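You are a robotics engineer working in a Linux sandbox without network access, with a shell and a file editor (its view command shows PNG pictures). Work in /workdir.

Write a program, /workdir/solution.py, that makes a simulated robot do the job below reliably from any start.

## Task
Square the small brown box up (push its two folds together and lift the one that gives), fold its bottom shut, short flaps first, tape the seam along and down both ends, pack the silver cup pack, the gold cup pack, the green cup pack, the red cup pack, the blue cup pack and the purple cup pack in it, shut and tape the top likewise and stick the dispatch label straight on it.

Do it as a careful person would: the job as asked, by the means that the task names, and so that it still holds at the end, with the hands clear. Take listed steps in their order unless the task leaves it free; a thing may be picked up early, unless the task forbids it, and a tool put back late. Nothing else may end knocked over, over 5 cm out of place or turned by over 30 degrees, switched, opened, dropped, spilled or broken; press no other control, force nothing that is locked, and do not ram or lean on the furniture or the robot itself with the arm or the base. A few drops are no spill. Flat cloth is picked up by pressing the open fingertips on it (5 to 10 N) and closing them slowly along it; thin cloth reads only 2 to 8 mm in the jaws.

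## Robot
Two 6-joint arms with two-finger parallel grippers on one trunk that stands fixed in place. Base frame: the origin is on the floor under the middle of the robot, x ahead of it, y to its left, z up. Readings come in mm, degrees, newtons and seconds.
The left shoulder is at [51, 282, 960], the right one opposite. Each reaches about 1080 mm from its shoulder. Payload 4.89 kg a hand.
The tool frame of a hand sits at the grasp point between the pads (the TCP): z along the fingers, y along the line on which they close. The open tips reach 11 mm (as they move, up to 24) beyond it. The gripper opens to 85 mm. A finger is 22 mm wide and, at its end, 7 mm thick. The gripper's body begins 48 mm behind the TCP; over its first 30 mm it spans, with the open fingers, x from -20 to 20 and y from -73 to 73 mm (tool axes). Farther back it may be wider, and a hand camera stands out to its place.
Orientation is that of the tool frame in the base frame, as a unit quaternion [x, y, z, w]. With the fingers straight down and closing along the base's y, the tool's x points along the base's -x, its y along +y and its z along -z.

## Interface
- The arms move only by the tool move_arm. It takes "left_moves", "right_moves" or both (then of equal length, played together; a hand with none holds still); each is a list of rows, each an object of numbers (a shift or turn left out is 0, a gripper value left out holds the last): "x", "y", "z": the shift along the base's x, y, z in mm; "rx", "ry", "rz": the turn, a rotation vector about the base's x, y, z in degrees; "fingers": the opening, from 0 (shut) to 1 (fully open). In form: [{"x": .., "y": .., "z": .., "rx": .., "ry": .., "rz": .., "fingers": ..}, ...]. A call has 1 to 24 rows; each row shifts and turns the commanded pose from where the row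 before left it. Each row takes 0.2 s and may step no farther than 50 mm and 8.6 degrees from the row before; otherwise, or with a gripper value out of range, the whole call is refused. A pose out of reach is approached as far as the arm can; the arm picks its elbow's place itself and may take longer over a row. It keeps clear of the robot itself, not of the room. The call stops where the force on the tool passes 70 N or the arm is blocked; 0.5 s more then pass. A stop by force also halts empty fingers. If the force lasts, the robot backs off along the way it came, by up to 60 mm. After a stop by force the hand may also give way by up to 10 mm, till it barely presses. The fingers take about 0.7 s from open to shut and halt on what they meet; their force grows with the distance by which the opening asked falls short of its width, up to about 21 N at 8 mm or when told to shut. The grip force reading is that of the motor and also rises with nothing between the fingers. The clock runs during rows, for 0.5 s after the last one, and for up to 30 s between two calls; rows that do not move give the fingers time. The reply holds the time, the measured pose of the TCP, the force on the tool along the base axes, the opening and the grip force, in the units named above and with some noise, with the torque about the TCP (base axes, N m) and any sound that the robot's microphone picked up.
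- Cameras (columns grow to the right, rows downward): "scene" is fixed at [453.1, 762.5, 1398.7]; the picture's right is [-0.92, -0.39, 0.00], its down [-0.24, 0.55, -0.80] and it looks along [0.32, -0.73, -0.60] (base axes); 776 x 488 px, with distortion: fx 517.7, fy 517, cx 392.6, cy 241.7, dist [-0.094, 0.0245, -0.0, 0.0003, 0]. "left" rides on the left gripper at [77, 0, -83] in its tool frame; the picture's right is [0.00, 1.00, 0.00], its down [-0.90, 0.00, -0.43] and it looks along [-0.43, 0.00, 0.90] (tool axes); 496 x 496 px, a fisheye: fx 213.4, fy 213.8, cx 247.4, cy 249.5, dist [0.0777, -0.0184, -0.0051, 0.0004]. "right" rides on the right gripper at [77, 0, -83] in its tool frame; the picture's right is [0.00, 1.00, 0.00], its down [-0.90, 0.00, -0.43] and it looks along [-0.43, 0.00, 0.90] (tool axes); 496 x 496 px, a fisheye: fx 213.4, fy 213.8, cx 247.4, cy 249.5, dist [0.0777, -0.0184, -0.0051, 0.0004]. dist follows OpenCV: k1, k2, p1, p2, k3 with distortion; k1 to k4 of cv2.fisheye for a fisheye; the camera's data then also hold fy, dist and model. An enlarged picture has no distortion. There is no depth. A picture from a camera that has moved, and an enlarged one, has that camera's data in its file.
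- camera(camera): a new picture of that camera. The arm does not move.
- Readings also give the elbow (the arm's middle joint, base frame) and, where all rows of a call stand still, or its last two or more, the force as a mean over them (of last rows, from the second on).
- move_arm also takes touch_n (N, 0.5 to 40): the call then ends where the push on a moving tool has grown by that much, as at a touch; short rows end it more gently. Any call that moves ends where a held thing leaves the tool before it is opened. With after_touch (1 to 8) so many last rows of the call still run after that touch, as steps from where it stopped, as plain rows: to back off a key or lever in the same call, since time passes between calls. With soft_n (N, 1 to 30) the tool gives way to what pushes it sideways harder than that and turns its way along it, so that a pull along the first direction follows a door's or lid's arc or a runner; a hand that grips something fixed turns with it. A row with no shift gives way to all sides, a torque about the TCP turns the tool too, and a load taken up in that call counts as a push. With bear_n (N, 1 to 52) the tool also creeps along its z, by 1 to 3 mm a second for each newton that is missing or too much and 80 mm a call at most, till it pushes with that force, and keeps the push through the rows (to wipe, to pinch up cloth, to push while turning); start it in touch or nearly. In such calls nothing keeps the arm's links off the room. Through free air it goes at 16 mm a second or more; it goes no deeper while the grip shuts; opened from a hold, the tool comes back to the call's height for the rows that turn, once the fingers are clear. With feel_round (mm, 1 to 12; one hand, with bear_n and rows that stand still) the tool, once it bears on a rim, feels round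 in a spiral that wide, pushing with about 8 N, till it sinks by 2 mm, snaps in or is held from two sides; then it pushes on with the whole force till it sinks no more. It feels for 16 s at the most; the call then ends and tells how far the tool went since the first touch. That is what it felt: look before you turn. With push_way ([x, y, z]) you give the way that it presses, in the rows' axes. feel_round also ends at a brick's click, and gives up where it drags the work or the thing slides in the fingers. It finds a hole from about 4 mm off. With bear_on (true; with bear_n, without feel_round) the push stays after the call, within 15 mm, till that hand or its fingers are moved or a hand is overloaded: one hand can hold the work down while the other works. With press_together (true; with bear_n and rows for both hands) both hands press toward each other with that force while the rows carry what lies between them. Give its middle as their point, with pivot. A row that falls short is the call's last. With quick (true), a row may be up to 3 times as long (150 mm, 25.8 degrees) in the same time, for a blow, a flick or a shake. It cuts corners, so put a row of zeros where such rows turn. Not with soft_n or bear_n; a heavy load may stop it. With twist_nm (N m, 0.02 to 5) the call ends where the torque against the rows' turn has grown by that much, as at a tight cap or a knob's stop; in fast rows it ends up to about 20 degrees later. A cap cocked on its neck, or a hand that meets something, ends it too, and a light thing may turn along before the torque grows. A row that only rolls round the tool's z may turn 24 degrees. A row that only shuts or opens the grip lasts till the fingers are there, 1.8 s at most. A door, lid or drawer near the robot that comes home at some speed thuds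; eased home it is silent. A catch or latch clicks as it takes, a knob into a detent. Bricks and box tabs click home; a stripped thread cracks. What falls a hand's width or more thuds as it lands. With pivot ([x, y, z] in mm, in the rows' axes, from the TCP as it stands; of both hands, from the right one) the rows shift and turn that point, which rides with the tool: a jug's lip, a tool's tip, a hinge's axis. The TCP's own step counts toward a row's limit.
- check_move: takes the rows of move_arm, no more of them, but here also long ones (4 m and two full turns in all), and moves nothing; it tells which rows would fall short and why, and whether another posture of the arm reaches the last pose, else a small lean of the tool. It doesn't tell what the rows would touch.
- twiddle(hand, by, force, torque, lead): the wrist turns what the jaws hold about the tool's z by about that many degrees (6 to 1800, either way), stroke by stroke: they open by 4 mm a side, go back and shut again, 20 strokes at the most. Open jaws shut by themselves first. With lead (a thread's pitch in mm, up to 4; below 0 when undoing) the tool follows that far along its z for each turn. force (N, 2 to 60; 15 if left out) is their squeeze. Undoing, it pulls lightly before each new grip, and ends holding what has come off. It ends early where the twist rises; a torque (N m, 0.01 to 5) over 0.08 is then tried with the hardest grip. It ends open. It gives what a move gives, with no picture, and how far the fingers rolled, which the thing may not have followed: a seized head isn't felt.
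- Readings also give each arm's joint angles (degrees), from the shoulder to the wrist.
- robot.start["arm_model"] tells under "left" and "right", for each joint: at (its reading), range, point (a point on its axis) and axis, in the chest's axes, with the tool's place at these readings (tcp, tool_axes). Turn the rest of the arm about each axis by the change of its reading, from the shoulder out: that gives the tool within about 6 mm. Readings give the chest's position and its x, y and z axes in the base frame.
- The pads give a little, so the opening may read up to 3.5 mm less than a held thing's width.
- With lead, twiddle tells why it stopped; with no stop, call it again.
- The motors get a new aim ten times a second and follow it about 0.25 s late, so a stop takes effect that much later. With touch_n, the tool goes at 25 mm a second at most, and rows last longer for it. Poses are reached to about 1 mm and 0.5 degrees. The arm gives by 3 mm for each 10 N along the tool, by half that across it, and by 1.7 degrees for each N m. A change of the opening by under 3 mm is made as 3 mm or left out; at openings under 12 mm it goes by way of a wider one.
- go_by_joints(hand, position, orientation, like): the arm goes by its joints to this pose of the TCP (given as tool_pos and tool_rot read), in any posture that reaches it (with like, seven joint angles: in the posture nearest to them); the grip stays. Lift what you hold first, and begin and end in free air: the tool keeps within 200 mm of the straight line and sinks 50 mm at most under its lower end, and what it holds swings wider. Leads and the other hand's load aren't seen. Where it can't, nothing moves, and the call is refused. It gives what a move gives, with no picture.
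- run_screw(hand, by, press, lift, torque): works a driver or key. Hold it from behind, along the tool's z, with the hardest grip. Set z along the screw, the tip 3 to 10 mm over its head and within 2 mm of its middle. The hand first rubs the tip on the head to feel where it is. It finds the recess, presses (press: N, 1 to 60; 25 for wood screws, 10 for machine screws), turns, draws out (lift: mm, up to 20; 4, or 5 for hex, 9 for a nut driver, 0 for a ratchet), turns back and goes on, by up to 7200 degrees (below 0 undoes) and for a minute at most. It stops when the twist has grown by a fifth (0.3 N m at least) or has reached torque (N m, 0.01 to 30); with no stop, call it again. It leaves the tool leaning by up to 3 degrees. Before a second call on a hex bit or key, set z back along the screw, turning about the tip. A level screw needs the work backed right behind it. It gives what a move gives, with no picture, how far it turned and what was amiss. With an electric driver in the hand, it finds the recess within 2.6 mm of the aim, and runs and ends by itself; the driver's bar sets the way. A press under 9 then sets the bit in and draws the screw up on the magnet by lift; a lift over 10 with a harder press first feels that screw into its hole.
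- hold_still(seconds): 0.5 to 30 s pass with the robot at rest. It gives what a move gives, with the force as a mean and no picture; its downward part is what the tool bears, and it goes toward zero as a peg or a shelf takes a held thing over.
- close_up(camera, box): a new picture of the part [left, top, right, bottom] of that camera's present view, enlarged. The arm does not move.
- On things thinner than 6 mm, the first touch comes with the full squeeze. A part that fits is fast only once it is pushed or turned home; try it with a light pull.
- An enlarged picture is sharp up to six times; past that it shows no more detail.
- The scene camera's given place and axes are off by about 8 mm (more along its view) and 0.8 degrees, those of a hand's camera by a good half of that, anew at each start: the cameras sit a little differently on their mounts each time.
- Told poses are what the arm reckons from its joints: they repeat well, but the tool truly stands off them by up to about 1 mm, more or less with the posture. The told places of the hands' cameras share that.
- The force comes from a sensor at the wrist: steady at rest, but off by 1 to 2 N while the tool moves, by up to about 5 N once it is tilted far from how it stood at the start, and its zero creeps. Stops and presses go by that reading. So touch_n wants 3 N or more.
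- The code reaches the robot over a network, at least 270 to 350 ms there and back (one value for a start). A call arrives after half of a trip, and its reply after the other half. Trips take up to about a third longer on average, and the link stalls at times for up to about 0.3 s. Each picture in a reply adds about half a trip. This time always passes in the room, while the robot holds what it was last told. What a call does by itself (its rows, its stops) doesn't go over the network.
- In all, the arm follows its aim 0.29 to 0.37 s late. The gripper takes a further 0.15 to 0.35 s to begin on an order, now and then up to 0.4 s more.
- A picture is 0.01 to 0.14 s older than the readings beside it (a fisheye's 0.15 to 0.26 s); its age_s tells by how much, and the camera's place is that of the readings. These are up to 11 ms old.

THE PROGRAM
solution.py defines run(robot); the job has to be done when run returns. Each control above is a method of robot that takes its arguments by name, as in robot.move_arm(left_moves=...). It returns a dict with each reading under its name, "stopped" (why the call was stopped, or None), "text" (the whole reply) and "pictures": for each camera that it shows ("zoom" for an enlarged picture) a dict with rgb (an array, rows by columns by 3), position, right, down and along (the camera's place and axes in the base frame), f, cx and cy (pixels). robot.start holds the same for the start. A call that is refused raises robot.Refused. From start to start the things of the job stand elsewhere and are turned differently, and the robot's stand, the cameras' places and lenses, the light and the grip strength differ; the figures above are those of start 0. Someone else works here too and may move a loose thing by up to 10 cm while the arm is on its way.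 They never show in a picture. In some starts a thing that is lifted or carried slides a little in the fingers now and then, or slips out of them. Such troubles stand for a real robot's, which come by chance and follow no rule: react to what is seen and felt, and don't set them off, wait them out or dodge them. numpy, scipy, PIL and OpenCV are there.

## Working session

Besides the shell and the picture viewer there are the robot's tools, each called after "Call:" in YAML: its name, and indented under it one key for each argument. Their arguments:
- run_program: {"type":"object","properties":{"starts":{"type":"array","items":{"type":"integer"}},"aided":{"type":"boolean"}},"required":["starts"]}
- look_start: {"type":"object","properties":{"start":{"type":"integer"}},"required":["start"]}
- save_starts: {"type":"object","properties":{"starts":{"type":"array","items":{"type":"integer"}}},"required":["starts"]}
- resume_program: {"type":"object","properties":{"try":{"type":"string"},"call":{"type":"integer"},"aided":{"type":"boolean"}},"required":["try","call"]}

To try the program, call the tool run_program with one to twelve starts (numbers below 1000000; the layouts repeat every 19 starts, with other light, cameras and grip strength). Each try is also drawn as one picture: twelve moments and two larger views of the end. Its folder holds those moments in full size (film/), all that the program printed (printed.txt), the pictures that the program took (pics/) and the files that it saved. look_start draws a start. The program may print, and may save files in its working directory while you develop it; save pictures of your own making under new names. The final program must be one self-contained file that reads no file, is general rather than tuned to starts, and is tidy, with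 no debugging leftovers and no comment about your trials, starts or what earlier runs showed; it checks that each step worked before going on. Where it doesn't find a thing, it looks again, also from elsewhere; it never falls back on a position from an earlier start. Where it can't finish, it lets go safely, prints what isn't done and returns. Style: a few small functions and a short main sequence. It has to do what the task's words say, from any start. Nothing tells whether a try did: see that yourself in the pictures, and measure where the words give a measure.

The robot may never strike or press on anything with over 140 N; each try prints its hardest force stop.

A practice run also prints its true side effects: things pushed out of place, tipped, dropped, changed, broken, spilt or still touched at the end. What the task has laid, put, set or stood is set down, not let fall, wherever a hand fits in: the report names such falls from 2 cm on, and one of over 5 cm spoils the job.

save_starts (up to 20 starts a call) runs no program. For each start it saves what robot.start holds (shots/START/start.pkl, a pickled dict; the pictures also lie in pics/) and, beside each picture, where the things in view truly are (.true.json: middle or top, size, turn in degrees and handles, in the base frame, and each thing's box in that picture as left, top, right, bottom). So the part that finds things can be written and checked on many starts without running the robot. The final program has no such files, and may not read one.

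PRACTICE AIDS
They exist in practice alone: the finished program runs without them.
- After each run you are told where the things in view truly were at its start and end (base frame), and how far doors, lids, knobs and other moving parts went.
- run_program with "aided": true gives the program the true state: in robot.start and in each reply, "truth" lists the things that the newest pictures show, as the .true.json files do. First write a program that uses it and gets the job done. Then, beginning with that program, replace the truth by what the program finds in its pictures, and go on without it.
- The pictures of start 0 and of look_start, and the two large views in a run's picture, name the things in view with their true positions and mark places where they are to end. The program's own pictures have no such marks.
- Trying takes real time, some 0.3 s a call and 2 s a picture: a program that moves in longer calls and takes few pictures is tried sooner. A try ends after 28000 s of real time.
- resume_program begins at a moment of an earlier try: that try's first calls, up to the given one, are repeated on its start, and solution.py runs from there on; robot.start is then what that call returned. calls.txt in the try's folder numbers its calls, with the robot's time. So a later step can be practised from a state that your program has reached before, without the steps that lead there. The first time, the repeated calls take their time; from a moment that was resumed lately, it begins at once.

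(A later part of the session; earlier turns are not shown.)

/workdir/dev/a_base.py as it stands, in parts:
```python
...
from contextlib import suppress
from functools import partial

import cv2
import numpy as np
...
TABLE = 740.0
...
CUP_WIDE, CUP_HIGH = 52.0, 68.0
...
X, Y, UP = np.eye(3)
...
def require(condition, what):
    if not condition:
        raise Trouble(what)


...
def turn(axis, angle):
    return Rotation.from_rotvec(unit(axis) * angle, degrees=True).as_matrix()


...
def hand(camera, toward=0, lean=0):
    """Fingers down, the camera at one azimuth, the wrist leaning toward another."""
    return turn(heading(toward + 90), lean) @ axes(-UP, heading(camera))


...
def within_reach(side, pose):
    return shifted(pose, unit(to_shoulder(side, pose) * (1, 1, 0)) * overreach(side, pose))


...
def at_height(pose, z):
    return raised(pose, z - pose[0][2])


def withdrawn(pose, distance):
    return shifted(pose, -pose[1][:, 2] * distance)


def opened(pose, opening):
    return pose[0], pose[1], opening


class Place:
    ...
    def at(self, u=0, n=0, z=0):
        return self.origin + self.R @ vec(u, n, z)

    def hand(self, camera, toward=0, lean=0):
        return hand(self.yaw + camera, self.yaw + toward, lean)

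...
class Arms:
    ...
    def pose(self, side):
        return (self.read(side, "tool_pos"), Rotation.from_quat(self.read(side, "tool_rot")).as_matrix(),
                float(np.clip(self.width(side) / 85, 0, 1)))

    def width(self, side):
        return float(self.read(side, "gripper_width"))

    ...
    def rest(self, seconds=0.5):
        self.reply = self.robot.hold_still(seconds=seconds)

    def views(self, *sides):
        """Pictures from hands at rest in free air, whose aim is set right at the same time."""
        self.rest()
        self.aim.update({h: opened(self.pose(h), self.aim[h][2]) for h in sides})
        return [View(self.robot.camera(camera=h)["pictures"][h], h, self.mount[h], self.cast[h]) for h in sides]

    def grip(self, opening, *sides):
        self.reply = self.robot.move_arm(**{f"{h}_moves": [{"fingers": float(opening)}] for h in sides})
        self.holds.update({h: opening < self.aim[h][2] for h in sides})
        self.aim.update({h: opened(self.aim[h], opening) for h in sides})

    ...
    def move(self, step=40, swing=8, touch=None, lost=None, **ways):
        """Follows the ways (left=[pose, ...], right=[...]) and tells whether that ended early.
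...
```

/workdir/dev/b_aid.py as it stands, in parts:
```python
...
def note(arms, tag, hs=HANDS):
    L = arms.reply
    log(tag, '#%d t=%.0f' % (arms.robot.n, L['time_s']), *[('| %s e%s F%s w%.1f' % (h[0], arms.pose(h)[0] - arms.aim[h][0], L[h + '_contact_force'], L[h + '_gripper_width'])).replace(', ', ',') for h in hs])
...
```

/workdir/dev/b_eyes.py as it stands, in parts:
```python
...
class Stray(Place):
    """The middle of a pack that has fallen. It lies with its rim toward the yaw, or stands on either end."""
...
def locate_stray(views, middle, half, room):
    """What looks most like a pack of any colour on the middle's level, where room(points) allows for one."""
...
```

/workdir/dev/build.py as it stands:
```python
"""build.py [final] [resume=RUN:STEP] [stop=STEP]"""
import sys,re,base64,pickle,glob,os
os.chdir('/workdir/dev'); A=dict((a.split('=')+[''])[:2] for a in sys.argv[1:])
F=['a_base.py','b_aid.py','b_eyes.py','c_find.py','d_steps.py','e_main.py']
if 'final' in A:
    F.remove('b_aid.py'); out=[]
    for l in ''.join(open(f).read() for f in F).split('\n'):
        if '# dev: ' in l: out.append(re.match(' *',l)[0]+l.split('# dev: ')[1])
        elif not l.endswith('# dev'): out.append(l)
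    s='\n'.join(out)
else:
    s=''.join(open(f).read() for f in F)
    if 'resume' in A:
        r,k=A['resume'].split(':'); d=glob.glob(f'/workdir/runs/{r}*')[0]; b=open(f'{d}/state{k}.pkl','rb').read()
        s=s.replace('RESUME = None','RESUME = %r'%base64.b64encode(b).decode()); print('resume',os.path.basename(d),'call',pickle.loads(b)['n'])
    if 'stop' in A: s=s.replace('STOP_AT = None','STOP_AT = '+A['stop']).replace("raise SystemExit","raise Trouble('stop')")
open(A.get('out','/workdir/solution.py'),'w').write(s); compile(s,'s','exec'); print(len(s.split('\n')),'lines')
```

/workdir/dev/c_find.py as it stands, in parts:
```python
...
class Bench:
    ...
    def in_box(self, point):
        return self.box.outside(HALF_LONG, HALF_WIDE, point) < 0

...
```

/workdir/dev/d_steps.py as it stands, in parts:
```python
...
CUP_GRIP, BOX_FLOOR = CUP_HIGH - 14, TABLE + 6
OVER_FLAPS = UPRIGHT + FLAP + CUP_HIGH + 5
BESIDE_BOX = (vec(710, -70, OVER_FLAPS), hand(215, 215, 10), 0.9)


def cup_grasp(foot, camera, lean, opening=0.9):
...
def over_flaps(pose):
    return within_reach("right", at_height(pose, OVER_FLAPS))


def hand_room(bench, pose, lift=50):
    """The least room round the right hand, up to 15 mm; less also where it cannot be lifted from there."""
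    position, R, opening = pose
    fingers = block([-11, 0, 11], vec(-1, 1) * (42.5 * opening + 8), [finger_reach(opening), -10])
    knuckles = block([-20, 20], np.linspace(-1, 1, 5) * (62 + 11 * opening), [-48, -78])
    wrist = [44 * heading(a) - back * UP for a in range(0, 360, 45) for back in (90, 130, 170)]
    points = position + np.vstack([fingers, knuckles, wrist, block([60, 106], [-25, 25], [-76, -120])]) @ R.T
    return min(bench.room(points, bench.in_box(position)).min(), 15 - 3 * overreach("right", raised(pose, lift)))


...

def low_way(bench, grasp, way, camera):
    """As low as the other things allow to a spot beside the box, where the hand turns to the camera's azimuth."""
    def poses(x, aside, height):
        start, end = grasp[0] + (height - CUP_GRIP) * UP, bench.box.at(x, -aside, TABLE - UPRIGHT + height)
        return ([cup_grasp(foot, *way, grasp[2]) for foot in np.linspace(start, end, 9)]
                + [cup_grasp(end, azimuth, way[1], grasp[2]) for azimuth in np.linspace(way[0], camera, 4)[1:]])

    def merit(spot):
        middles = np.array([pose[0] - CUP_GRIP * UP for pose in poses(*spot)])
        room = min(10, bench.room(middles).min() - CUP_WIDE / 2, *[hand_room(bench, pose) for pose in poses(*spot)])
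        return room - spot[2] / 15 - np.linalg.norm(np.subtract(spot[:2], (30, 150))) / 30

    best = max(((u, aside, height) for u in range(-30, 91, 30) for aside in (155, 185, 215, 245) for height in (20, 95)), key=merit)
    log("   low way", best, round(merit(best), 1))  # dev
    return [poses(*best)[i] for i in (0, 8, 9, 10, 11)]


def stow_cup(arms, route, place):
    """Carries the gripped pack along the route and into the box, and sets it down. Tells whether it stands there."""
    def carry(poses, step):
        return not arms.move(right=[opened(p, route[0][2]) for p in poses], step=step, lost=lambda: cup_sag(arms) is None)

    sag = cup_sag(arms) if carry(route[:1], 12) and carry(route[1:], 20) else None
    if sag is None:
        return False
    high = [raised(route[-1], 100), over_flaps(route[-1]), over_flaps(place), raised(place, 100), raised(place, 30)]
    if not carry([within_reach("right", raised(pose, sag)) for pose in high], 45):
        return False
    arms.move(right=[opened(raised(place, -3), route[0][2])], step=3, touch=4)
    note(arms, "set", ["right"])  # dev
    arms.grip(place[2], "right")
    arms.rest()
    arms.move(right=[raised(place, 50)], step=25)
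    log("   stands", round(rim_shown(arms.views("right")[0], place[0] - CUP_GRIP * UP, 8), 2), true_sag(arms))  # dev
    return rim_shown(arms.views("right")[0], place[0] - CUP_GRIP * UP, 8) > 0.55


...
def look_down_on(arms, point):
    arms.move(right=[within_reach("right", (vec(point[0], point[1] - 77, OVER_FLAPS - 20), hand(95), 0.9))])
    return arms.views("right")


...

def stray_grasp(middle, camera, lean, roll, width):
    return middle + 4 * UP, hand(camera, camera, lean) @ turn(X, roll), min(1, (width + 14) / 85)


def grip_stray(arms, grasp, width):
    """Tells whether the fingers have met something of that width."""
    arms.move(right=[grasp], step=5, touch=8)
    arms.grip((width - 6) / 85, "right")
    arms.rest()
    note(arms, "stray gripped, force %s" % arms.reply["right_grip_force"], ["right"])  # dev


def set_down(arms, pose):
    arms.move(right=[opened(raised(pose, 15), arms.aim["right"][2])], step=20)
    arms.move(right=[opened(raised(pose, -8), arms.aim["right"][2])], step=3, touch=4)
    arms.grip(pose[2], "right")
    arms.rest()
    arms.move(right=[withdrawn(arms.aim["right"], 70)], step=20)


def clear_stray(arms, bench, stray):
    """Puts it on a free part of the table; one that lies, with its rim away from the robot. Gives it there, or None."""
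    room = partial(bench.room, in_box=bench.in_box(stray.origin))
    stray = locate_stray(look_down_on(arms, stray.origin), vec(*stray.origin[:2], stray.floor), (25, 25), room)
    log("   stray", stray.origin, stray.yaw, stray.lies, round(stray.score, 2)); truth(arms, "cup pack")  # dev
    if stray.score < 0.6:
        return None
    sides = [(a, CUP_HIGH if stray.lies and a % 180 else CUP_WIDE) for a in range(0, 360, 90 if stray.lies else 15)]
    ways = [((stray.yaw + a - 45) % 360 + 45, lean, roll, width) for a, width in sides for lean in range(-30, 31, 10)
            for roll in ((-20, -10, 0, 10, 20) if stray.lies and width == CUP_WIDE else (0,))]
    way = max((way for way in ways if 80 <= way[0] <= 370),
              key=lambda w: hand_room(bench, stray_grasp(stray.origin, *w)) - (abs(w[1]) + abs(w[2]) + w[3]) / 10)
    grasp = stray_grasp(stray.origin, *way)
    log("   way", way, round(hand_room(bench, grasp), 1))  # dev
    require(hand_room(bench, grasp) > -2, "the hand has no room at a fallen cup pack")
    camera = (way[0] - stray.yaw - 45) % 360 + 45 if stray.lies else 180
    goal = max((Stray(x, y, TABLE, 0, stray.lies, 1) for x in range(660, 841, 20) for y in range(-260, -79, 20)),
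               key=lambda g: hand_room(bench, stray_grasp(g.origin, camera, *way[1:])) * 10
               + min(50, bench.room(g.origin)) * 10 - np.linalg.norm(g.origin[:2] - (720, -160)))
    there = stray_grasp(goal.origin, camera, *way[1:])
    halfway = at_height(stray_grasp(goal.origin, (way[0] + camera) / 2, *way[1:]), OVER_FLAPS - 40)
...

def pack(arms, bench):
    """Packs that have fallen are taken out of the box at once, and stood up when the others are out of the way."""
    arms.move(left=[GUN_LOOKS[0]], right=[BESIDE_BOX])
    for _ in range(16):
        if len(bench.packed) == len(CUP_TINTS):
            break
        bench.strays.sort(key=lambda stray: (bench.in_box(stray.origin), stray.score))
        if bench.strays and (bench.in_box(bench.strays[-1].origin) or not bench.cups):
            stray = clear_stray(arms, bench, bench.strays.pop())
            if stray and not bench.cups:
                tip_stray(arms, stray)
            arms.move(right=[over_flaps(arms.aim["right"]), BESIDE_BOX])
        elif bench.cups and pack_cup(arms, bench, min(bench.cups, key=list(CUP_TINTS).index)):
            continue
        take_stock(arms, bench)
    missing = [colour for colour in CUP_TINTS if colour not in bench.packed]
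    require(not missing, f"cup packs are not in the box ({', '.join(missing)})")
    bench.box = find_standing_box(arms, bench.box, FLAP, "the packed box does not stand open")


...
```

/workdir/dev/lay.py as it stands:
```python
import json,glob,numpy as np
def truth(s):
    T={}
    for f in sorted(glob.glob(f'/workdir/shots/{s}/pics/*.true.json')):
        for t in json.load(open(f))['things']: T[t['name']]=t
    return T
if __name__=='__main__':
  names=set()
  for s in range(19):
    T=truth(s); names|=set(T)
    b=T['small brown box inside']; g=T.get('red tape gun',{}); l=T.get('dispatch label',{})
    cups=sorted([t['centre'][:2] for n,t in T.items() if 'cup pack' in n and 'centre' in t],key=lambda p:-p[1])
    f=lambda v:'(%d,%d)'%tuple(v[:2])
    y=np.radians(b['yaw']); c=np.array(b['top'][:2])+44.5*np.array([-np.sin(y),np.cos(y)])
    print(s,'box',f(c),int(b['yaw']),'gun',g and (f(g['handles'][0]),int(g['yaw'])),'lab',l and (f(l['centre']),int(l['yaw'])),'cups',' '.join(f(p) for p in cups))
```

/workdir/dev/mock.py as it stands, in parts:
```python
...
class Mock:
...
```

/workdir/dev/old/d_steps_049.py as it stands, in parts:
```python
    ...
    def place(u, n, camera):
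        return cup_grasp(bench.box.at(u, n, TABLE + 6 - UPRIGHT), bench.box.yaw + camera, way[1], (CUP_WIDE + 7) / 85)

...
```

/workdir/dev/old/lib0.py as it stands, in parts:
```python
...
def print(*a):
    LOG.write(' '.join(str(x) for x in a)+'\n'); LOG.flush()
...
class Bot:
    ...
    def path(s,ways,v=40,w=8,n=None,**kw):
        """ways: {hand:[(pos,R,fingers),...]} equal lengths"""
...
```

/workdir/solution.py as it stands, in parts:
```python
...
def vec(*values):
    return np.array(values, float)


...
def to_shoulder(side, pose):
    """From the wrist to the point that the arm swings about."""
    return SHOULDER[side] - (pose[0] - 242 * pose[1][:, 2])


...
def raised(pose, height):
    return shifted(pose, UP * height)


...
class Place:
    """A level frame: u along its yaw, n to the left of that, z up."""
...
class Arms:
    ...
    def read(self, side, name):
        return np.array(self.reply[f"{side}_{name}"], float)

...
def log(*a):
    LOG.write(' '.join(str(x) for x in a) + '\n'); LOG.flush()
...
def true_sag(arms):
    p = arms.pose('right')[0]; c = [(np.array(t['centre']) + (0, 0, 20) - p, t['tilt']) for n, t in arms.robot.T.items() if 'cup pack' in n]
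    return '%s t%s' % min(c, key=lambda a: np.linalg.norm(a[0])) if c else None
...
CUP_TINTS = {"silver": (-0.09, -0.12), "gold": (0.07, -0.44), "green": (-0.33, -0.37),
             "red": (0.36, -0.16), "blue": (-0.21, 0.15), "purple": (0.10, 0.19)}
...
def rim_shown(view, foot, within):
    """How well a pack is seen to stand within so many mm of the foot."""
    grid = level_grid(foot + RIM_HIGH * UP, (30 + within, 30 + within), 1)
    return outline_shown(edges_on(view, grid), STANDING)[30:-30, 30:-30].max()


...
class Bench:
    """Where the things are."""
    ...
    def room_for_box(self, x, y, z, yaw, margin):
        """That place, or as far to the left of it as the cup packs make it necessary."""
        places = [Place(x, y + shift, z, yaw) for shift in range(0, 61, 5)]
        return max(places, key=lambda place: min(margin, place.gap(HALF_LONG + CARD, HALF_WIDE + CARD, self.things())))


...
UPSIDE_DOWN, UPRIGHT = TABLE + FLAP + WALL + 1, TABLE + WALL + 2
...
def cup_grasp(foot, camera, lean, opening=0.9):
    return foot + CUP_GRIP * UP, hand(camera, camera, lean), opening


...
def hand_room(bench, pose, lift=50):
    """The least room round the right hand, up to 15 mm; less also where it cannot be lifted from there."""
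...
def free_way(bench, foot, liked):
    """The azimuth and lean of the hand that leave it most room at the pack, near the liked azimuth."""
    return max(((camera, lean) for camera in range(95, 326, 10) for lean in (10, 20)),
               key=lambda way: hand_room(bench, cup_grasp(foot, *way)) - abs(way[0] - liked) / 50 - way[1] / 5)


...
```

```bash
cd /workdir/dev; python3 build.py; OMP_NUM_THREADS=1 ./py dry.py 2>&1 | cut -c1-260; ./py -c "
import lay
for L in (0,16):
    T=lay.truth(L)
    print(L,[(k.split()[0],[round(x) for x in v['centre'][:2]]) for k,v in T.items() if 'cup pack' in k], T['dispatch label']['centre'])
"
```

```text
1449 lines
layout 0 t=710 gun(710, 603, -31)  (30, 185, 20) 7.5 (0, 185, 20) -13.5 (30, 245, 20) 5.5 (30, 185, 20) 7.5 (30, 155, 20) 8.5 (30, 245, 20) 5.5
layout 1 t=701 gun(694, 541, -10)  (-30, 245, 20) 4.2 (30, 155, 20) 8.5 (30, 245, 20) 5.5 (30, 185, 20) 7.5 (30, 155, 20) 8.5 (30, 245, 20) 5.5
layout 2 t=703 gun(668, 660, -10)  (30, 155, 95) 3.5 (30, 185, 95) 2.5 (30, 185, 20) 7.5 (-30, 155, 20) 6.7 (30, 245, 20) 5.5 (30, 185, 20) 7.5
layout 3 t=701 gun(734, 580, -12)  (-30, 185, 20) 6.4 (30, 155, 20) 8.5 (30, 245, 20) 5.5 (30, 185, 20) 7.5 (30, 155, 95) 3.5 (30, 245, 20) 5.5
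layout 4 t=701 gun(732, 601, -10)  (30, 185, 95) 2.5 (30, 155, 20) 8.5 (60, 245, 20) 5.3 (30, 185, 20) 7.5 (30, 155, 20) 8.5 (30, 245, 20) 5.5
layout 5 t=703 gun(721, 541, -12)  (30, 185, 20) 7.5 (0, 185, 20) 7.1 (30, 245, 20) 5.5 (30, 185, 20) 7.5 (30, 155, 20) 8.5 (30, 245, 20) 5.5
layout 6 t=701 gun(734, 580, -12)  (-30, 185, 20) 6.4 (30, 155, 20) 8.5 (30, 245, 20) 5.5 (30, 185, 20) 7.5 (30, 155, 20) 8.5 (30, 245, 20) 5.5
layout 7 t=703 gun(734, 580, -12)  (-30, 185, 20) 6.4 (30, 155, 20) 8.5 (30, 245, 20) 5.5 (30, 185, 20) 7.5 (30, 155, 20) 8.5 (30, 245, 20) 5.5
layout 8 t=705 gun(662, 527, -8)  (30, 185, 20) 7.5 (30, 155, 95) 3.5 (30, 245, 20) 5.5 (30, 185, 20) 7.5 (30, 155, 20) 8.5 (30, 245, 20) 5.5
   [square the box up] 30 l p[715 351 766] q[ -20   44   95  120   49 -117] step2 s5=0.76 e95..96 r p[715 121 913] q[ 27  49  56 112  77 -63] step1 s5=0.97 e54..56 clear -17 Lcam/gun
   [square the box up] 31 r p[715 -81 885] q[ 17  39  75 114  90 -73] step5 s5=0.99 e46..75 clear -17 Lcam/gun
   [square the box up] 32 l p[715 371 866] q[ -22   35   92  107   50 -119] step5 s5=0.76 e92..94 r p[715 -96 955] q[ 16  35  72 107  90 -74] step3 s5=1.00 e72..74 clear -7 Lcam/gun
layout 9 t=702 gun(741, 614, -12)  (0, 185, 20) 7.1 (30, 155, 20) 8.5 (30, 185, 95) 2.5 (30, 185, 20) 7.5 (30, 185, 20) 7.5 (30, 245, 20) 5.5
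layout 10 t=707 gun(726, 508, -5)  (30, 185, 20) 7.5 (30, 155, 20) 8.5 (0, 245, 20) 5.3 (90, 185, 20) 6.4 (30, 155, 95) 3.5 (30, 245, 20) 5.5
layout 11 t=706 gun(698, 513, -12)  (30, 185, 20) 7.5 (30, 155, 20) 8.5 (30, 245, 20) 5.5 (30, 185, 20) 7.5 (30, 155, 20) 8.5 (30, 245, 20) 5.5
layout 12 t=709 gun(784, 492, -5)  (30, 185, 20) 7.5 (30, 155, 20) 8.5 (30, 245, 20) 5.5 (30, 185, 20) 7.5 (30, 155, 20) 8.5 (30, 245, 20) 5.5
layout 13 t=706 gun(757, 548, -23)  (30, 185, 20) 7.5 (30, 155, 20) 8.5 (90, 245, 20) 4.9 (30, 185, 20) 7.5 (30, 155, 20) 8.5 (30, 245, 20) 5.5
layout 14 t=703 gun(730, 617, -12)  (0, 185, 20) 7.1 (30, 185, 20) 7.5 (60, 245, 20) 5.3 (-30, 185, 20) 6.4 (30, 155, 20) 8.5 (30, 245, 20) 5.5
layout 15 t=706 gun(806, 492, 5)  (90, 185, 20) 6.4 (30, 155, 20) 8.5 (30, 245, 20) 5.5 (30, 185, 20) 7.5 (30, 155, 20) 8.5 (30, 245, 20) 5.5
layout 16 t=707 gun(708, 577, -12)  (30, 185, 95) 2.5 (30, 155, 20) 8.5 (30, 245, 20) -15.5 (30, 185, 20) 7.5 (30, 155, 20) 8.5 (30, 245, 20) 5.5
layout 17 t=704 gun(739, 504, -12)  (0, 185, 20) 7.1 (30, 155, 20) 8.5 (30, 155, 95) 3.5 (30, 185, 20) 7.5 (30, 155, 20) 8.5 (30, 245, 20) 5.5
layout 18 t=706 gun(734, 630, -12)  (-30, 185, 20) 6.4 (30, 155, 20) 8.5 (30, 185, 95) 2.5 (0, 185, 20) 7.1 (30, 155, 20) 8.5 (30, 245, 20) 5.5
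0 [('silver', [686, -85]), ('gold', [975, -240]), ('green', [842, -99]), ('red', [664, -228]), ('blue', [749, -203]), ('purple', [829, -188])] [962.0, -104.0, 815.0]
16 [('silver', [715, -165]), ('gold', [743, -66]), ('green', [977, -238]), ('red', [837, -112]), ('blue', [639, -84]), ('purple', [830, -206])] [950.0, -127.0, 815.0]
```

```bash
cd /workdir/dev; cat > /tmp/t1.py <<'E'
import sys,os; sys.path.insert(0,'/workdir/dev'); os.chdir('/tmp')
import lay,numpy as np
g={}; exec(open('/workdir/solution.py').read(),g); globals().update(g)
for L,c,gone,cam in ((0,'gold',['silver'],270),(16,'green',['silver','gold'],90)):
    T=lay.truth(L); b=Bench.__new__(Bench); l=T['dispatch label']
    b.gun=Place(700,600,769,0); b.label=Place(*l['centre'],l['yaw']+90); b.packed={}; b.strays=[]
    b.cups={k:vec(*T[k+' cup pack']['centre'][:2],740) for k in CUP_TINTS if k not in gone}
    b.box=b.room_for_box(710,130,UPRIGHT,0,32)
    foot=b.cups.pop(c); way=free_way(b,foot,cam); print(L,way,hand_room(b,cup_grasp(foot,*way)),b.box.origin)
    for h in (0,20,60,95,145): print(h,np.linalg.norm(to_shoulder('right',raised(cup_grasp(foot,*way),h))))
E
./py /tmp/t1.py
```

```text
0 (225, 10) 15.0 [710. 130. 843.]
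0 900.8587711425753
20 902.6845875463196
60 907.6482483275034
95 913.407349449309
145 923.8751721152094
16 (255, 20) 14.303999830899556 [710. 130. 843.]
0 903.4626746597611
20 905.0420040377004
60 909.512769680004
95 914.8425390235772
145 924.7039702683904
```

```bash
cd /workdir/dev; cat mock.py | cut -c1-220; cat strays.py
```

```text
import numpy as np,sys,pickle,re
from scipy.spatial.transform import Rotation as Rot
from kin import ARM
def caps(h,q,width=85):
    p,R,P,Ax=ARM[h].fk(q); z=R[:,2]; W=p-242*z; n=P[4]-P[3]; n/=np.linalg.norm(n)
    hw=50+width*0.14
    return {'upper':(P[1],P[2]+131*n,60),'elbow':(P[2]+160*n,P[2],62),'fore':(P[2],P[3],45),'w1':(P[3]-15*n,P[4],45),
      'w2':(P[4]-(W-P[4])*0.15,W,45),'w3':(W-15*z,p-118*z,42),'palm':(p-72*z-R[:,1]*(hw-10),p-72*z+R[:,1]*(hw-10),22),
      'f1':(p-50*z+R[:,1]*(hw-8),p+10*z+R[:,1]*(width/2+3),11),'f2':(p-50*z-R[:,1]*(hw-8),p+10*z-R[:,1]*(width/2+3),11),
      'cam':(p+R@[40,0,-115],p+R@[84,0,-98],22)}
def segd(a,b,c,d):
    t=np.linspace(0,1,14)[:,None]; X=a+(b-a)*t; v=d-c; s=np.clip((X-c)@v/(v@v),0,1)[:,None]
    return np.linalg.norm(X-c-s*v,axis=1).min()
def boxd(a,b,lo,hi,fr=None):
    X=a+(b-a)*np.linspace(0,1,10)[:,None]
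    if fr is not None: X=(X-fr.origin)@fr.R
    return np.linalg.norm(np.maximum(0,np.maximum(lo-X,X-hi)),axis=1).min()
def clear(qs,ws,obst):
    C={h:caps(h,qs[h],ws[h]) for h in qs}; out=[]
    for n,(a,b,r) in C['left'].items():
        for m,(c,d,s) in C['right'].items(): out.append((segd(a,b,c,d)-r-s,'L%s/R%s'%(n,m)))
    for h in C:
        for n,(a,b,r) in C[h].items():
            if n in('w3','palm','cam','f1','f2'):
                for m in('fore','upper'): c,d,s=C[h][m]; out.append((segd(a,b,c,d)-r-s,'%s%s/%s'%(h[0].upper(),n,m)))
            if n in('f1','f2'): continue
            for m,(lo,hi,*fr) in obst.items(): out.append((boxd(a,b,np.array(lo),np.array(hi),*fr)-r,'%s%s/%s'%(h[0].upper(),n,m)))
    return sorted(out)
OBST={'table':([575,-340,700],[1250,800,740]),'cups':([590,-300,740],[950,-30,808])}
class Refused(Exception): pass
class Mock:
    Refused=Refused
    def __init__(s,q=None):
        s.q=q or {'left':np.array([3.6,14.7,85.1,99.9,90,3.6]),'right':np.array([-2.5,1,95.9,97,89.9,-2.5])}
        s.cmd={h:ARM[h].fk(s.q[h])[:2] for h in s.q}; s.w={h:85. for h in s.q}; s.t=0; s.n=0; s.obst=dict(OBST)
        s.start=s.read(); s.start['arm_model']=pickle.load(open('/workdir/shots/0/start.pkl','rb'))['arm_model']
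    def read(s):
        r={'stopped':None,'text':'','time_s':s.t,'pictures':{}}
        for h in s.q:
            p,R=ARM[h].fk(s.q[h])[:2]; r[h+'_tool_pos']=p.round(1).tolist(); r[h+'_tool_rot']=Rot.from_matrix(R).as_quat().tolist()
            r[h+'_contact_force']=[0,0,0]; r[h+'_ft_torque']=[0,0,0]; r[h+'_gripper_width']=s.w[h]; r[h+'_grip_force']=0; r[h+'_joint angles']=np.insert(s.q[h],2,0).tolist()
        return r
    def move_arm(s,left_moves=None,right_moves=None,**kw):
        s.n+=1; rows={h:m for h,m in(('left',left_moves),('right',right_moves)) if m}; worst=(1e9,''); err={h:0 for h in rows}; step=dict(err); s5={h:1 for h in rows}; q3={h:[999,0] for h in rows}
        N=len(next(iter(rows.values())))
        for i in range(N):
            for h in rows:
                r=rows[h][i]; p,R=s.cmd[h]; g=lambda *k:np.array([r.get(a,0) for a in k],float)
                s.cmd[h]=(p+g('x','y','z'),Rot.from_rotvec(g('rx','ry','rz'),degrees=True).as_matrix()@R)
                if 'fingers' in r: s.w[h]=85*r['fingers']
                q,e=ARM[h].ik(*s.cmd[h],s.q[h]); err[h]=max(err[h],e); step[h]=max(step[h],np.abs(q-s.q[h]).max()); s.q[h]=q; q3[h]=[min(q3[h][0],q[2]),max(q3[h][1],q[2])]; s5[h]=min(s5[h],abs(np.sin(np.radians(q[4]))))
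            if i%2==0 or i==N-1: worst=min(worst,clear(s.q,s.w,s.obst)[0])
        s.t+=0.2*N+0.9
        print(s.n,*['%s p%s q%s step%.0f s5=%.2f e%.0f..%.0f%s'%(h[0],s.cmd[h][0].round().astype(int),s.q[h].round().astype(int),step[h],s5[h],*q3[h],' SHORT %.0f'%err[h] if err[h]>1 else '') for h in rows],'clear %.0f %
        return s.read()
    def hold_still(s,seconds): return s.read()
    def camera(s,camera): return {'pictures':{camera:{'rgb':np.zeros((4,4,3),np.uint8)}},'stopped':None}
    def close_up(s,camera,box): return {'pictures':{'zoom':{'rgb':np.zeros((4,4,3),np.uint8)}},'stopped':None}
def from_text(L,R): return {'left':np.array(L,float),'right':np.array(R,float)}
if __name__=='__main__':
    import os; os.makedirs('/tmp/mock',exist_ok=True); os.chdir('/tmp/mock')
    g={}; exec(open('/workdir/solution.py').read(),g); m=Mock()
    if 'MOCK_START' in g:
        for h,(p,R) in g['MOCK_START'].items(): m.q[h]=ARM[h].ik(np.array(p,float),R,m.q[h],200)[0]
        m=Mock(m.q)
    g['run'](m)
from tv import *
import glob
CASES=[]
for s in (21,26,28,30,31,33,35,36):
    D=json.load(open(f'/workdir/runs/050_start{s}/drops.json'))
    for k,d in D.items(): CASES.append((s,k,d))
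def vs(s,calls): return [PV(f'050_start{s}',c) for c in calls]
def rect(v,mid,half,step=1.):
    g=level_grid(mid,half,step); return v.sample(np.asarray(v.picture['rgb']),v.pixels(v.local(g)))
def gain(im): im=np.nan_to_num(im); return np.clip(im*(170/np.percentile(im,85)),0,255).astype(np.uint8)
```

```bash
cd /workdir/dev; python3 - <<'E'
s=open('d_steps.py').read()
s=s.replace('''def hand_room(bench, pose, lift=50):''','''def hand_room(bench, pose, lift=80):''')
old=s[s.index('def low_way('):s.index('def stow_cup(')]
new='''def low_way(bench, grasp, way, camera):
    """As low as the other things allow to a spot beside the box, where the hand turns to the camera's azimuth."""
    def poses(u, aside, height):
        start, end = grasp[0] + (height - CUP_GRIP) * UP, bench.box.at(u, -aside, TABLE - UPRIGHT + height)
        return ([within_reach("right", cup_grasp(foot, *way, grasp[2])) for foot in np.linspace(start, end, 9)]
                + [cup_grasp(end, azimuth, way[1], grasp[2]) for azimuth in np.linspace(way[0], camera, 4)[1:]])

    def merit(spot):
        feet = np.array([pose[0] - CUP_GRIP * UP for pose in poses(*spot)])
        room = min(10, bench.room(feet).min() - CUP_WIDE / 2, *[hand_room(bench, pose, 0) for pose in poses(*spot)])
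        return room - spot[2] / 15 - np.linalg.norm(np.subtract(spot[:2], (30, 150))) / 30

    best = max(product(range(-30, 91, 30), (155, 185, 215, 245), (20, 95)), key=merit)
    log("   low way", best, round(merit(best), 1))  # dev
    return [poses(*best)[i] for i in (0, 8, 9, 10, 11)]


'''
s=s.replace(old,new)
s=s.replace('''    log("   stands", round(rim_shown(arms.views("right")[0], place[0] - CUP_GRIP * UP, 8), 2), true_sag(arms))  # dev
    return rim_shown(arms.views("right")[0], place[0] - CUP_GRIP * UP, 8) > 0.55
''','''    stands = rim_shown(arms.views("right")[0], place[0] - CUP_GRIP * UP, 8)
    log("   stands", round(stands, 2), true_sag(arms))  # dev
    return stands > 0.55
''')
s=s.replace('''    """Tells whether the fingers have met something of that width."""
    arms.move(right=[grasp], step=5, touch=8)
    arms.grip((width - 6) / 85, "right")
''','''    arms.move(right=[grasp], step=5, touch=8)
    arms.grip((width - 5) / 85, "right")
''')
open('d_steps.py','w').write(s)
s=open('a_base.py').read()
s=s.replace("from functools import partial\n","from functools import partial\nfrom itertools import product\n")
open('a_base.py','w').write(s)
E
python3 build.py; OMP_NUM_THREADS=1 ./py dry.py 0 16 2 | cut -c1-260
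cat > dry_stray.py <<'E'
"""kinematic dry run of the stray routines"""
import sys,os,io,re,contextlib,numpy as np,random
from multiprocessing import Pool
import mock,lay
def one(seed):
    os.makedirs(f'/tmp/mocks{seed}',exist_ok=True); os.chdir(f'/tmp/mocks{seed}'); rnd=random.Random(seed)
    g={}; exec(open('/workdir/solution.py').read(),g); m=mock.Mock(); m.obst.pop('cups'); T=lay.truth(seed%19); P=g['Place']; vec=g['vec']; S=g['Stray']
    l=T['dispatch label']; b=g['Bench'].__new__(g['Bench']); b.gun=P(700,600,769,0); b.label=P(*l['centre'],l['yaw']+90); b.packed={}; b.strays=[]
    cols=list(g['CUP_TINTS']); b.cups={k:vec(*T[k+' cup pack']['centre'][:2],740) for k in cols}
    b.box=b.room_for_box(710,130,g['UPRIGHT'],0,32); inbox=seed%3==0; k=rnd.randrange(6)
    for c,(u,n,_) in zip(cols[:k],g['SLOTS']): b.packed[c]=b.box.at(u,n,746-843)
    b.cups={c:b.cups[c] for c in cols[k+1:]} if inbox else {}
    while 1:
        lies=rnd.random()<.8
        s=S(*b.box.at(rnd.uniform(-110,110),rnd.uniform(-70,70))[:2],746,rnd.randrange(0,360,10),lies,1) if inbox else S(rnd.uniform(600,920),rnd.uniform(-320,20),740,rnd.randrange(0,360,10),lies,1)
        pts=np.array([s.at(-8),s.at(12)]) if lies else s.origin[None]
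        if b.room(pts,inbox).min()>25: break
    g.update(locate_stray=lambda *a:s,locate_cups=lambda *a:dict(b.cups),rim_shown=lambda *a:1,truth=lambda *a:None)
    g['Arms'].views=lambda s,*h:[0 for _ in h]
    out=io.StringIO(); arms=g['Arms'](m); arms.robot=g['Tap'](m); m.obst['feeder']=([-33,-60,-75],[87,60,0],b.label)
    for nm,lo,hi in (('near',[-134,-94,-100],[-130,94,90]),('far',[130,-94,-100],[134,94,90]),('r',[-134,-94,-100],[134,-90,90]),('l',[-134,90,-100],[134,94,90])): m.obst['box'+nm]=(lo,hi,b.box)
    with contextlib.redirect_stdout(out):
        arms.move(left=[g['GUN_LOOKS'][0]],right=[g['BESIDE_BOX']])
        print('STEPstock'); g['take_stock'](arms,b); b.strays=[]
        try:
            print('STEPclear'); goal=g['clear_stray'](arms,b,s)
            if not b.cups: print('STEPtip'); g['tip_stray'](arms,goal)
            print('STEPback'); arms.move(right=[g['over_flaps'](arms.aim['right']),g['BESIDE_BOX']])
        except g['Trouble'] as t: print('TROUBLE',t)
    bad=[]; step=''; open('calls.txt','w').write(out.getvalue())
    for ln in out.getvalue().split('\n'):
        if ln.startswith('STEP'): step=ln[4:]
        elif ln and ln[0].isdigit():
            cl=float(ln.split('clear ')[1].split()[0]); e=max(int(x) for x in re.findall(r'\.\.(\d+)',ln)); st=max(int(x) for x in re.findall(r'step(\d+)',ln)); s5=min(float(x) for x in re.findall(r's5=([\d.]+)',ln))
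            if 'SHORT' in ln or cl<0 or e>147 or st>26 or s5<0.2: bad.append(f'   [{step}] {ln}')
        elif ln: bad.append('   '+ln)
    way=[x.strip() for x in open('log.txt') if 'way' in x]
    return f'{seed} {"BOX" if inbox else "tab"} k={k} {s.origin.round()} {s.yaw} {lies} {way}'+''.join('\n'+x for x in bad[:3])
if __name__=='__main__':
    for r in Pool(os.cpu_count()).imap(one,range(int(sys.argv[1]),int(sys.argv[2]))): print(r,flush=True)
E
OMP_NUM_THREADS=1 ./py dry_stray.py 0 18 | cut -c1-200
```

```text
1450 lines
layout 0 t=711 gun(710, 603, -31)  (30, 185, 20) 7.5 (30, 185, 95) 2.5 (30, 245, 20) 5.5 (30, 185, 20) 7.5 (30, 155, 20) 8.5 (30, 245, 20) 5.5
layout 16 t=704 gun(708, 577, -12)  (30, 185, 95) 2.5 (30, 155, 20) 8.5 (30, 245, 95) 0.5 (30, 185, 20) 7.5 (30, 155, 20) 8.5 (30, 245, 20) 5.5
layout 2 t=703 gun(668, 660, -10)  (30, 155, 95) 3.5 (30, 185, 95) 2.5 (30, 185, 20) 7.5 (-30, 155, 20) 6.7 (30, 245, 20) 5.5 (30, 185, 20) 7.5
0 BOX k=3 [802. 176. 772.] 300 True ['way (300, -10, 20, 52.0) -9.0']
   TROUBLE the hand has no room at a fallen cup pack
1 tab k=1 [ 857. -299.  766.] 70 True ['way (250, 0, 0, 52.0) 15.0']
   [tip] 17 r p[ 720 -160  811] q[  8 112   2 -66  82   5] step109 s5=0.99 e2..83 SHORT 661 clear -45 Rfore/table
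   [tip] 18 r p[ 720 -160  766] q[  7 112   2 -66  82   6] step0 s5=0.99 e2..2 SHORT 668 clear -45 Rfore/table
   [tip] 19 r p[ 720 -160  766] q[  6 112   2 -66  82   6] step0 s5=0.99 e2..2 SHORT 668 clear -42 Rw3/table
2 tab k=0 [ 716. -263.  766.] 190 True ['way (190, 0, 0, 52.0) 15.0']
   [tip] 19 r p[ 720 -160  811] q[  8 112   2 -66  82   5] step109 s5=0.99 e2..82 SHORT 661 clear -45 Rfore/table
   [tip] 20 r p[ 720 -160  766] q[  7 112   2 -66  82   6] step0 s5=0.99 e2..2 SHORT 668 clear -45 Rfore/table
   [tip] 21 r p[ 720 -160  766] q[  6 112   2 -66  82   6] step0 s5=0.99 e2..2 SHORT 668 clear -42 Rw3/table
3 BOX k=1 [748.  69. 772.] 20 True ['way (110, 20, 0, 68.0) -2.1']
   TROUBLE the hand has no room at a fallen cup pack
4 tab k=1 [ 831. -157.  766.] 50 True ['way (230, 0, 0, 52.0) 15.0']
   [tip] 17 r p[ 720 -160  811] q[  8 112   2 -66  82   5] step109 s5=0.99 e2..83 SHORT 661 clear -45 Rfore/table
   [tip] 18 r p[ 720 -160  766] q[  7 112   2 -66  82   6] step0 s5=0.99 e2..2 SHORT 668 clear -45 Rfore/table
   [tip] 19 r p[ 720 -160  766] q[  6 112   2 -66  82   6] step0 s5=0.99 e2..2 SHORT 668 clear -42 Rw3/table
5 tab k=4 [715. -85. 766.] 330 True ['way (330, 0, 0, 52.0) 15.0']
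   [tip] 18 r p[ 720 -160  811] q[  8 112   2 -66  82   5] step109 s5=0.99 e2..82 SHORT 661 clear -45 Rfore/table
   [tip] 19 r p[ 720 -160  766] q[  7 112   2 -66  82   6] step0 s5=0.99 e2..2 SHORT 668 clear -45 Rfore/table
   [tip] 20 r p[ 720 -160  766] q[  6 112   2 -66  82   6] step0 s5=0.99 e2..2 SHORT 668 clear -42 Rw3/table
6 BOX k=4 [783.  87. 772.] 320 True ['way (140, 20, 10, 52.0) -8.7']
   TROUBLE the hand has no room at a fallen cup pack
7 tab k=2 [ 726. -304.  774.] 340 False ['way (340, 0, 0, 52.0) 15.0']
   [tip] 18 r p[ 720 -160  819] q[  8 112   2 -66  82   5] step108 s5=0.99 e2..82 SHORT 660 clear -45 Rfore/table
   [tip] 19 r p[ 720 -160  774] q[  7 112   2 -66  82   6] step0 s5=0.99 e2..2 SHORT 667 clear -45 Rfore/table
   [tip] 20 r p[ 720 -160  774] q[  7 112   2 -66  82   6] step0 s5=0.99 e2..2 SHORT 666 clear -42 Rw3/table
8 tab k=1 [ 720. -254.  766.] 20 True ['way (200, 0, 0, 52.0) 15.0']
   [tip] 17 r p[ 720 -160  811] q[  8 112   2 -66  82   5] step109 s5=0.99 e2..83 SHORT 661 clear -45 Rfore/table
   [tip] 18 r p[ 720 -160  766] q[  7 112   2 -66  82   6] step0 s5=0.99 e2..2 SHORT 668 clear -45 Rfore/table
   [tip] 19 r p[ 720 -160  766] q[  6 112   2 -66  82   6] step0 s5=0.99 e2..2 SHORT 668 clear -42 Rw3/table
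9 BOX k=3 [652.  76. 772.] 320 True ['way (320, -20, -20, 52.0) -9.0']
   TROUBLE the hand has no room at a fallen cup pack
10 tab k=4 [ 754. -315.  766.] 290 True ['way (290, 0, 0, 52.0) 15.0']
   [tip] 18 r p[ 720 -160  811] q[  8 112   2 -66  82   5] step109 s5=0.99 e2..82 SHORT 661 clear -45 Rfore/table
   [tip] 19 r p[ 720 -160  766] q[  7 112   2 -66  82   6] step0 s5=0.99 e2..2 SHORT 668 clear -45 Rfore/table
   [tip] 20 r p[ 720 -160  766] q[  6 112   2 -66  82   6] step0 s5=0.99 e2..2 SHORT 668 clear -42 Rw3/table
11 tab k=3 [874. -54. 774.] 280 False ['way (280, 0, 0, 52.0) 15.0']
   [tip] 17 r p[ 720 -160  819] q[  8 112   2 -66  82   5] step108 s5=0.99 e2..82 SHORT 660 clear -45 Rfore/table
   [tip] 18 r p[ 720 -160  774] q[  7 112   2 -66  82   6] step0 s5=0.99 e2..2 SHORT 667 clear -45 Rfore/table
   [tip] 19 r p[ 720 -160  774] q[  7 112   2 -66  82   6] step0 s5=0.99 e2..2 SHORT 666 clear -42 Rw3/table
12 BOX k=3 [625. 119. 780.] 80 False ['way (365, 10, 0, 52.0) 8.0']
13 tab k=2 [891. -47. 766.] 110 True ['way (290, 0, 10, 52.0) 15.0']
   [tip] 18 r p[ 720 -160  811] q[  8 112   2 -66  82   5] step109 s5=0.99 e2..81 SHORT 661 clear -45 Rfore/table
   [tip] 19 r p[ 720 -160  766] q[  7 112   2 -66  82   6] step0 s5=0.99 e2..2 SHORT 668 clear -45 Rfore/table
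   [tip] 20 r p[ 720 -160  766] q[  6 112   2 -66  82   6] step0 s5=0.99 e2..2 SHORT 668 clear -42 Rw3/table
14 tab k=0 [ 842. -141.  766.] 150 True ['way (150, 0, 0, 52.0) 15.0']
   [tip] 19 r p[ 720 -160  811] q[  8 112   2 -66  82   5] step109 s5=0.99 e2..82 SHORT 661 clear -45 Rfore/table
   [tip] 20 r p[ 720 -160  766] q[  7 112   2 -66  82   6] step0 s5=0.99 e2..2 SHORT 668 clear -45 Rfore/table
   [tip] 21 r p[ 720 -160  766] q[  6 112   2 -66  82   6] step0 s5=0.99 e2..2 SHORT 668 clear -42 Rw3/table
15 BOX k=1 [762.  82. 772.] 150 True ['way (330, -30, -20, 52.0) -2.7']
   TROUBLE the hand has no room at a fallen cup pack
16 tab k=2 [ 691. -243.  766.] 0 True ['way (360, 0, 0, 52.0) 15.0']
   [clear] 9 r p[ 691 -243  820] q[   4   34   95  129   90 -175] step8 s5=0.99 e79..95 SHORT 6 clear 74 Lw3/fore
   [clear] 10 r p[ 691 -243  770] q[   4   39   97  135   90 -175] step1 s5=1.00 e95..97 SHORT 6 clear 74 Lw3/fore
   [clear] 11 r p[ 691 -243  770] q[   4   39   97  135   90 -175] step0 s5=1.00 e97..97 SHORT 6 clear 74 Lw3/fore
17 tab k=4 [ 697. -196.  766.] 110 True ['way (110, 0, 0, 52.0) 15.0']
   [tip] 19 r p[ 720 -160  811] q[  8 112   2 -66  82   5] step109 s5=0.99 e2..82 SHORT 661 clear -45 Rfore/table
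   [tip] 20 r p[ 720 -160  766] q[  7 112   2 -66  82   6] step0 s5=0.99 e2..2 SHORT 668 clear -45 Rfore/table
   [tip] 21 r p[ 720 -160  766] q[  6 112   2 -66  82   6] step0 s5=0.99 e2..2 SHORT 668 clear -42 Rw3/table
```

```bash
cd /workdir/dev; python3 - <<'E'
s=open('d_steps.py').read()
old=s[s.index('def stray_grasp('):s.index('def pack(arms')]
new='''def stray_grasp(middle, camera, lean, roll, width):
    return middle + 4 * UP, hand(camera, camera, lean) @ turn(X, roll), min(1, (width + 14) / 85)


def stray_way(bench, stray):
    """The values for stray_grasp that leave the hand most room. A pack that lies may be taken by its ends too."""
    def merit(way):
        return hand_room(bench, stray_grasp(stray.origin, *way)) - (abs(way[1]) + abs(way[2]) + way[3]) / 10

    ways = []
    for angle, lean in product(range(0, 360, 90 if stray.lies else 15), range(-30, 31, 10)):
        camera = (stray.yaw + angle - 75) % 360 + 75
        if stray.lies and angle % 180 == 0:
            ways += [(camera, lean, roll, CUP_WIDE) for roll in range(-20, 21, 10)]
        else:
            ways.append((camera, lean, 0, CUP_HIGH if stray.lies else CUP_WIDE))
    return max((way for way in ways if way[0] <= 350), key=merit)


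def grip_stray(arms, grasp, width):
    arms.move(right=[grasp], step=5, touch=8)
    arms.grip((width - 5) / 85, "right")
    arms.rest()
    note(arms, "stray gripped, force %s" % arms.reply["right_grip_force"], ["right"])  # dev


def set_down(arms, pose):
    arms.move(right=[opened(raised(pose, 15), arms.aim["right"][2])], step=20)
    arms.move(right=[opened(raised(pose, -8), arms.aim["right"][2])], step=3, touch=4)
    arms.grip(pose[2], "right")
    arms.rest()
    arms.move(right=[withdrawn(arms.aim["right"], 70)], step=20)


def clear_stray(arms, bench, stray):
    """Puts it on a free part of the table; one that lies, with its rim toward RIM_WAY. Gives it there, or None."""
    def merit(goal):
        room = hand_room(bench, stray_grasp(goal.origin, camera, *way[1:])) + min(50, bench.room(goal.origin))
        return room - np.linalg.norm(goal.origin[:2] - (720, -170)) / 10

    room = partial(bench.room, in_box=bench.in_box(stray.origin))
    stray = locate_stray(look_down_on(arms, stray.origin), vec(*stray.origin[:2], stray.floor), (25, 25), room)
    log("   stray", stray.origin, stray.yaw, stray.lies, round(stray.score, 2)); truth(arms, "cup pack")  # dev
    if stray.score < 0.6:
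        return None
    way = stray_way(bench, stray)
    grasp = stray_grasp(stray.origin, *way)
    log("   way", way, round(hand_room(bench, grasp), 1))  # dev
    require(hand_room(bench, grasp) > -3, "the hand has no room at a fallen cup pack")
    camera = (way[0] - stray.yaw + RIM_WAY - 75) % 360 + 75 if stray.lies else 180
    goal = max((Stray(x, y, TABLE, RIM_WAY, stray.lies, 1) for x, y in product(range(660, 841, 20), range(-260, -79, 20))), key=merit)
    there = stray_grasp(goal.origin, camera, *way[1:])
    halfway = at_height(stray_grasp(goal.origin, (way[0] + camera) / 2, *way[1:]), OVER_FLAPS - 40)
    arms.move(right=[BESIDE_BOX, over_flaps(grasp), within_reach("right", raised(grasp, 110)), raised(grasp, 50)])
    grip_stray(arms, grasp, way[3])
    up = [within_reach("right", raised(grasp, 90)), over_flaps(grasp), halfway, raised(there, 100)]
    arms.move(right=[opened(pose, arms.aim["right"][2]) for pose in up], step=25)
    set_down(arms, there)
    return goal


def tip_stray(arms, stray):
    """Turns the pack by a quarter, so that one with its rim toward RIM_WAY comes to stand."""
    def leaning(middle, lean, opening=0.9):
        return middle, hand(RIM_WAY - 180, RIM_WAY, lean), opening

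    grasp, after = leaning(stray.origin, 55), Stray(*stray.origin[:2], TABLE, 0, not stray.lies, 1)
    arms.move(right=[at_height(arms.aim["right"], TABLE + 160), (stray.origin + 130 * UP, hand(200), 0.9),
                     leaning(stray.origin + 130 * UP, 0), raised(grasp, 80), raised(grasp, 45)])
    grip_stray(arms, grasp, CUP_WIDE)
    arms.move(right=[leaning(stray.origin + 30 * UP, lean, arms.aim["right"][2]) for lean in (55, -35)], step=12)
    set_down(arms, leaning(after.origin, -35))


'''
s=s.replace(old,new)
s=s.replace("BESIDE_BOX = (vec(710, -70, OVER_FLAPS), hand(215, 215, 10), 0.9)\n","BESIDE_BOX = (vec(710, -70, OVER_FLAPS), hand(215, 215, 10), 0.9)\nRIM_WAY = 260\n")
open('d_steps.py','w').write(s)
E
python3 build.py; OMP_NUM_THREADS=1 ./py dry_stray.py 0 45 | cut -c1-170
```

```text
1465 lines
0 BOX k=3 [802. 176. 772.] 300 True ['way (300, -10, 20, 52.0) -9.0']
   TROUBLE the hand has no room at a fallen cup pack
1 tab k=1 [ 857. -299.  766.] 70 True ['way (250, 0, 0, 52.0) 15.0']
2 tab k=0 [ 716. -263.  766.] 190 True ['way (190, 0, 0, 52.0) 15.0']
3 BOX k=1 [748.  69. 772.] 20 True ['way (110, 20, 0, 68.0) -2.1']
4 tab k=1 [ 831. -157.  766.] 50 True ['way (230, 0, 0, 52.0) 15.0']
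5 tab k=4 [715. -85. 766.] 330 True ['way (330, 0, 0, 52.0) 15.0']
6 BOX k=4 [783.  87. 772.] 320 True ['way (140, 20, 10, 52.0) -8.7']
   TROUBLE the hand has no room at a fallen cup pack
7 tab k=2 [ 726. -304.  774.] 340 False ['way (340, 0, 0, 52.0) 15.0']
8 tab k=1 [ 720. -254.  766.] 20 True ['way (200, 0, 0, 52.0) 15.0']
9 BOX k=3 [652.  76. 772.] 320 True ['way (320, -20, -20, 52.0) -9.0']
   TROUBLE the hand has no room at a fallen cup pack
10 tab k=4 [ 754. -315.  766.] 290 True ['way (290, 0, 0, 52.0) 15.0']
11 tab k=3 [874. -54. 774.] 280 False ['way (280, 0, 0, 52.0) 15.0']
12 BOX k=3 [625. 119. 780.] 80 False ['way (350, 10, 0, 52.0) 4.0']
13 tab k=2 [891. -47. 766.] 110 True ['way (290, 0, 10, 52.0) 15.0']
14 tab k=0 [ 842. -141.  766.] 150 True ['way (150, 0, 0, 52.0) 15.0']
15 BOX k=1 [762.  82. 772.] 150 True ['way (330, -30, -20, 52.0) -2.7']
   [clear] 10 r p[762  82 776] q[  36   75   28   94  125 -106] step1 s5=0.82 e26..28 clear -12 Rw3/boxl
   [clear] 11 r p[762  82 776] q[  36   75   28   94  125 -106] step0 s5=0.82 e28..28 clear -12 Rw3/boxl
   [clear] 12 r p[727 -49 978] q[ 18 112   2 -66  88 -44] step104 s5=0.82 e2..27 SHORT 859 clear -45 Rfore/table
16 tab k=2 [ 691. -243.  766.] 0 True ['way (180, 0, 0, 52.0) 15.0']
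17 tab k=4 [ 697. -196.  766.] 110 True ['way (110, 0, 0, 52.0) 15.0']
18 BOX k=1 [640. 106. 772.] 160 True ['way (340, -10, -10, 52.0) 0.7']
19 tab k=5 [ 887. -279.  766.] 120 True ['way (120, 0, 0, 52.0) 15.0']
20 tab k=5 [845. -12. 766.] 160 True ['way (250, 10, 0, 68.0) 11.2']
21 BOX k=1 [704. 210. 780.] 110 False ['way (275, 20, 0, 52.0) 4.7']
22 tab k=1 [ 796. -168.  766.] 70 True ['way (250, 0, 0, 52.0) 15.0']
23 tab k=2 [ 627. -119.  774.] 270 False ['way (270, 0, 0, 52.0) 15.0']
24 BOX k=5 [782. 108. 772.] 150 True ['way (150, 10, 0, 52.0) 1.0']
25 tab k=3 [ 870. -315.  766.] 190 True ['way (190, 0, 0, 52.0) 15.0']
26 tab k=5 [ 811. -173.  774.] 340 False ['way (340, 0, 0, 52.0) 15.0']
27 BOX k=5 [781. 107. 772.] 230 True ['way (140, 0, 0, 68.0) -6.4']
   TROUBLE the hand has no room at a fallen cup pack
28 tab k=0 [775. -78. 766.] 140 True ['way (140, 0, 0, 52.0) 15.0']
29 tab k=4 [ 792. -114.  766.] 50 True ['way (230, 0, 0, 52.0) 15.0']
30 BOX k=4 [814. 152. 780.] 340 False ['way (190, 30, 0, 52.0) -0.2']
   [clear] 10 r p[814 152 784] q[ 32  67  50 145 101  19] step0 s5=0.98 e50..50 clear -31 Rw1/boxr
   [clear] 11 r p[814 152 784] q[ 32  67  50 145 101  19] step0 s5=0.98 e50..50 clear -31 Rw1/boxr
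   [clear] 12 r p[787  57 995] q[ 27  43  65 136  99  16] step8 s5=0.98 e39..65 clear -9 Rw1/boxr
31 tab k=0 [ 844. -272.  766.] 20 True ['way (200, 0, 0, 52.0) 15.0']
32 tab k=0 [646. -83. 774.] 150 False ['way (150, 0, 0, 52.0) 15.0']
33 BOX k=4 [799. 192. 780.] 200 False ['way (230, 30, 0, 52.0) -13.1']
   TROUBLE the hand has no room at a fallen cup pack
34 tab k=4 [ 609. -242.  766.] 10 True ['way (190, 0, 0, 52.0) 15.0']
35 tab k=4 [ 642. -204.  766.] 90 True ['way (90, 0, 0, 52.0) 15.0']
36 BOX k=2 [777. 184. 772.] 250 True ['way (250, 10, 0, 52.0) -12.2']
   TROUBLE the hand has no room at a fallen cup pack
37 tab k=5 [746. -50. 774.] 240 False ['way (240, 0, 0, 52.0) 15.0']
38 tab k=5 [ 841. -285.  766.] 230 True ['way (230, 0, 0, 52.0) 15.0']
39 BOX k=1 [606. 154. 780.] 40 False ['way (340, 20, 0, 52.0) -3.9']
   TROUBLE the hand has no room at a fallen cup pack
40 tab k=3 [ 768. -237.  766.] 130 True ['way (130, 0, 0, 52.0) 15.0']
41 tab k=3 [918. -13. 766.] 240 True ['way (240, 10, 10, 52.0) 6.4']
42 BOX k=5 [761. 140. 780.] 240 False ['way (180, 0, 0, 52.0) 2.0']
43 tab k=0 [ 854. -166.  766.] 310 True ['way (310, 0, 0, 52.0) 15.0']
44 tab k=3 [ 825. -280.  766.] 240 True ['way (240, 0, 0, 52.0) 15.0']
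```

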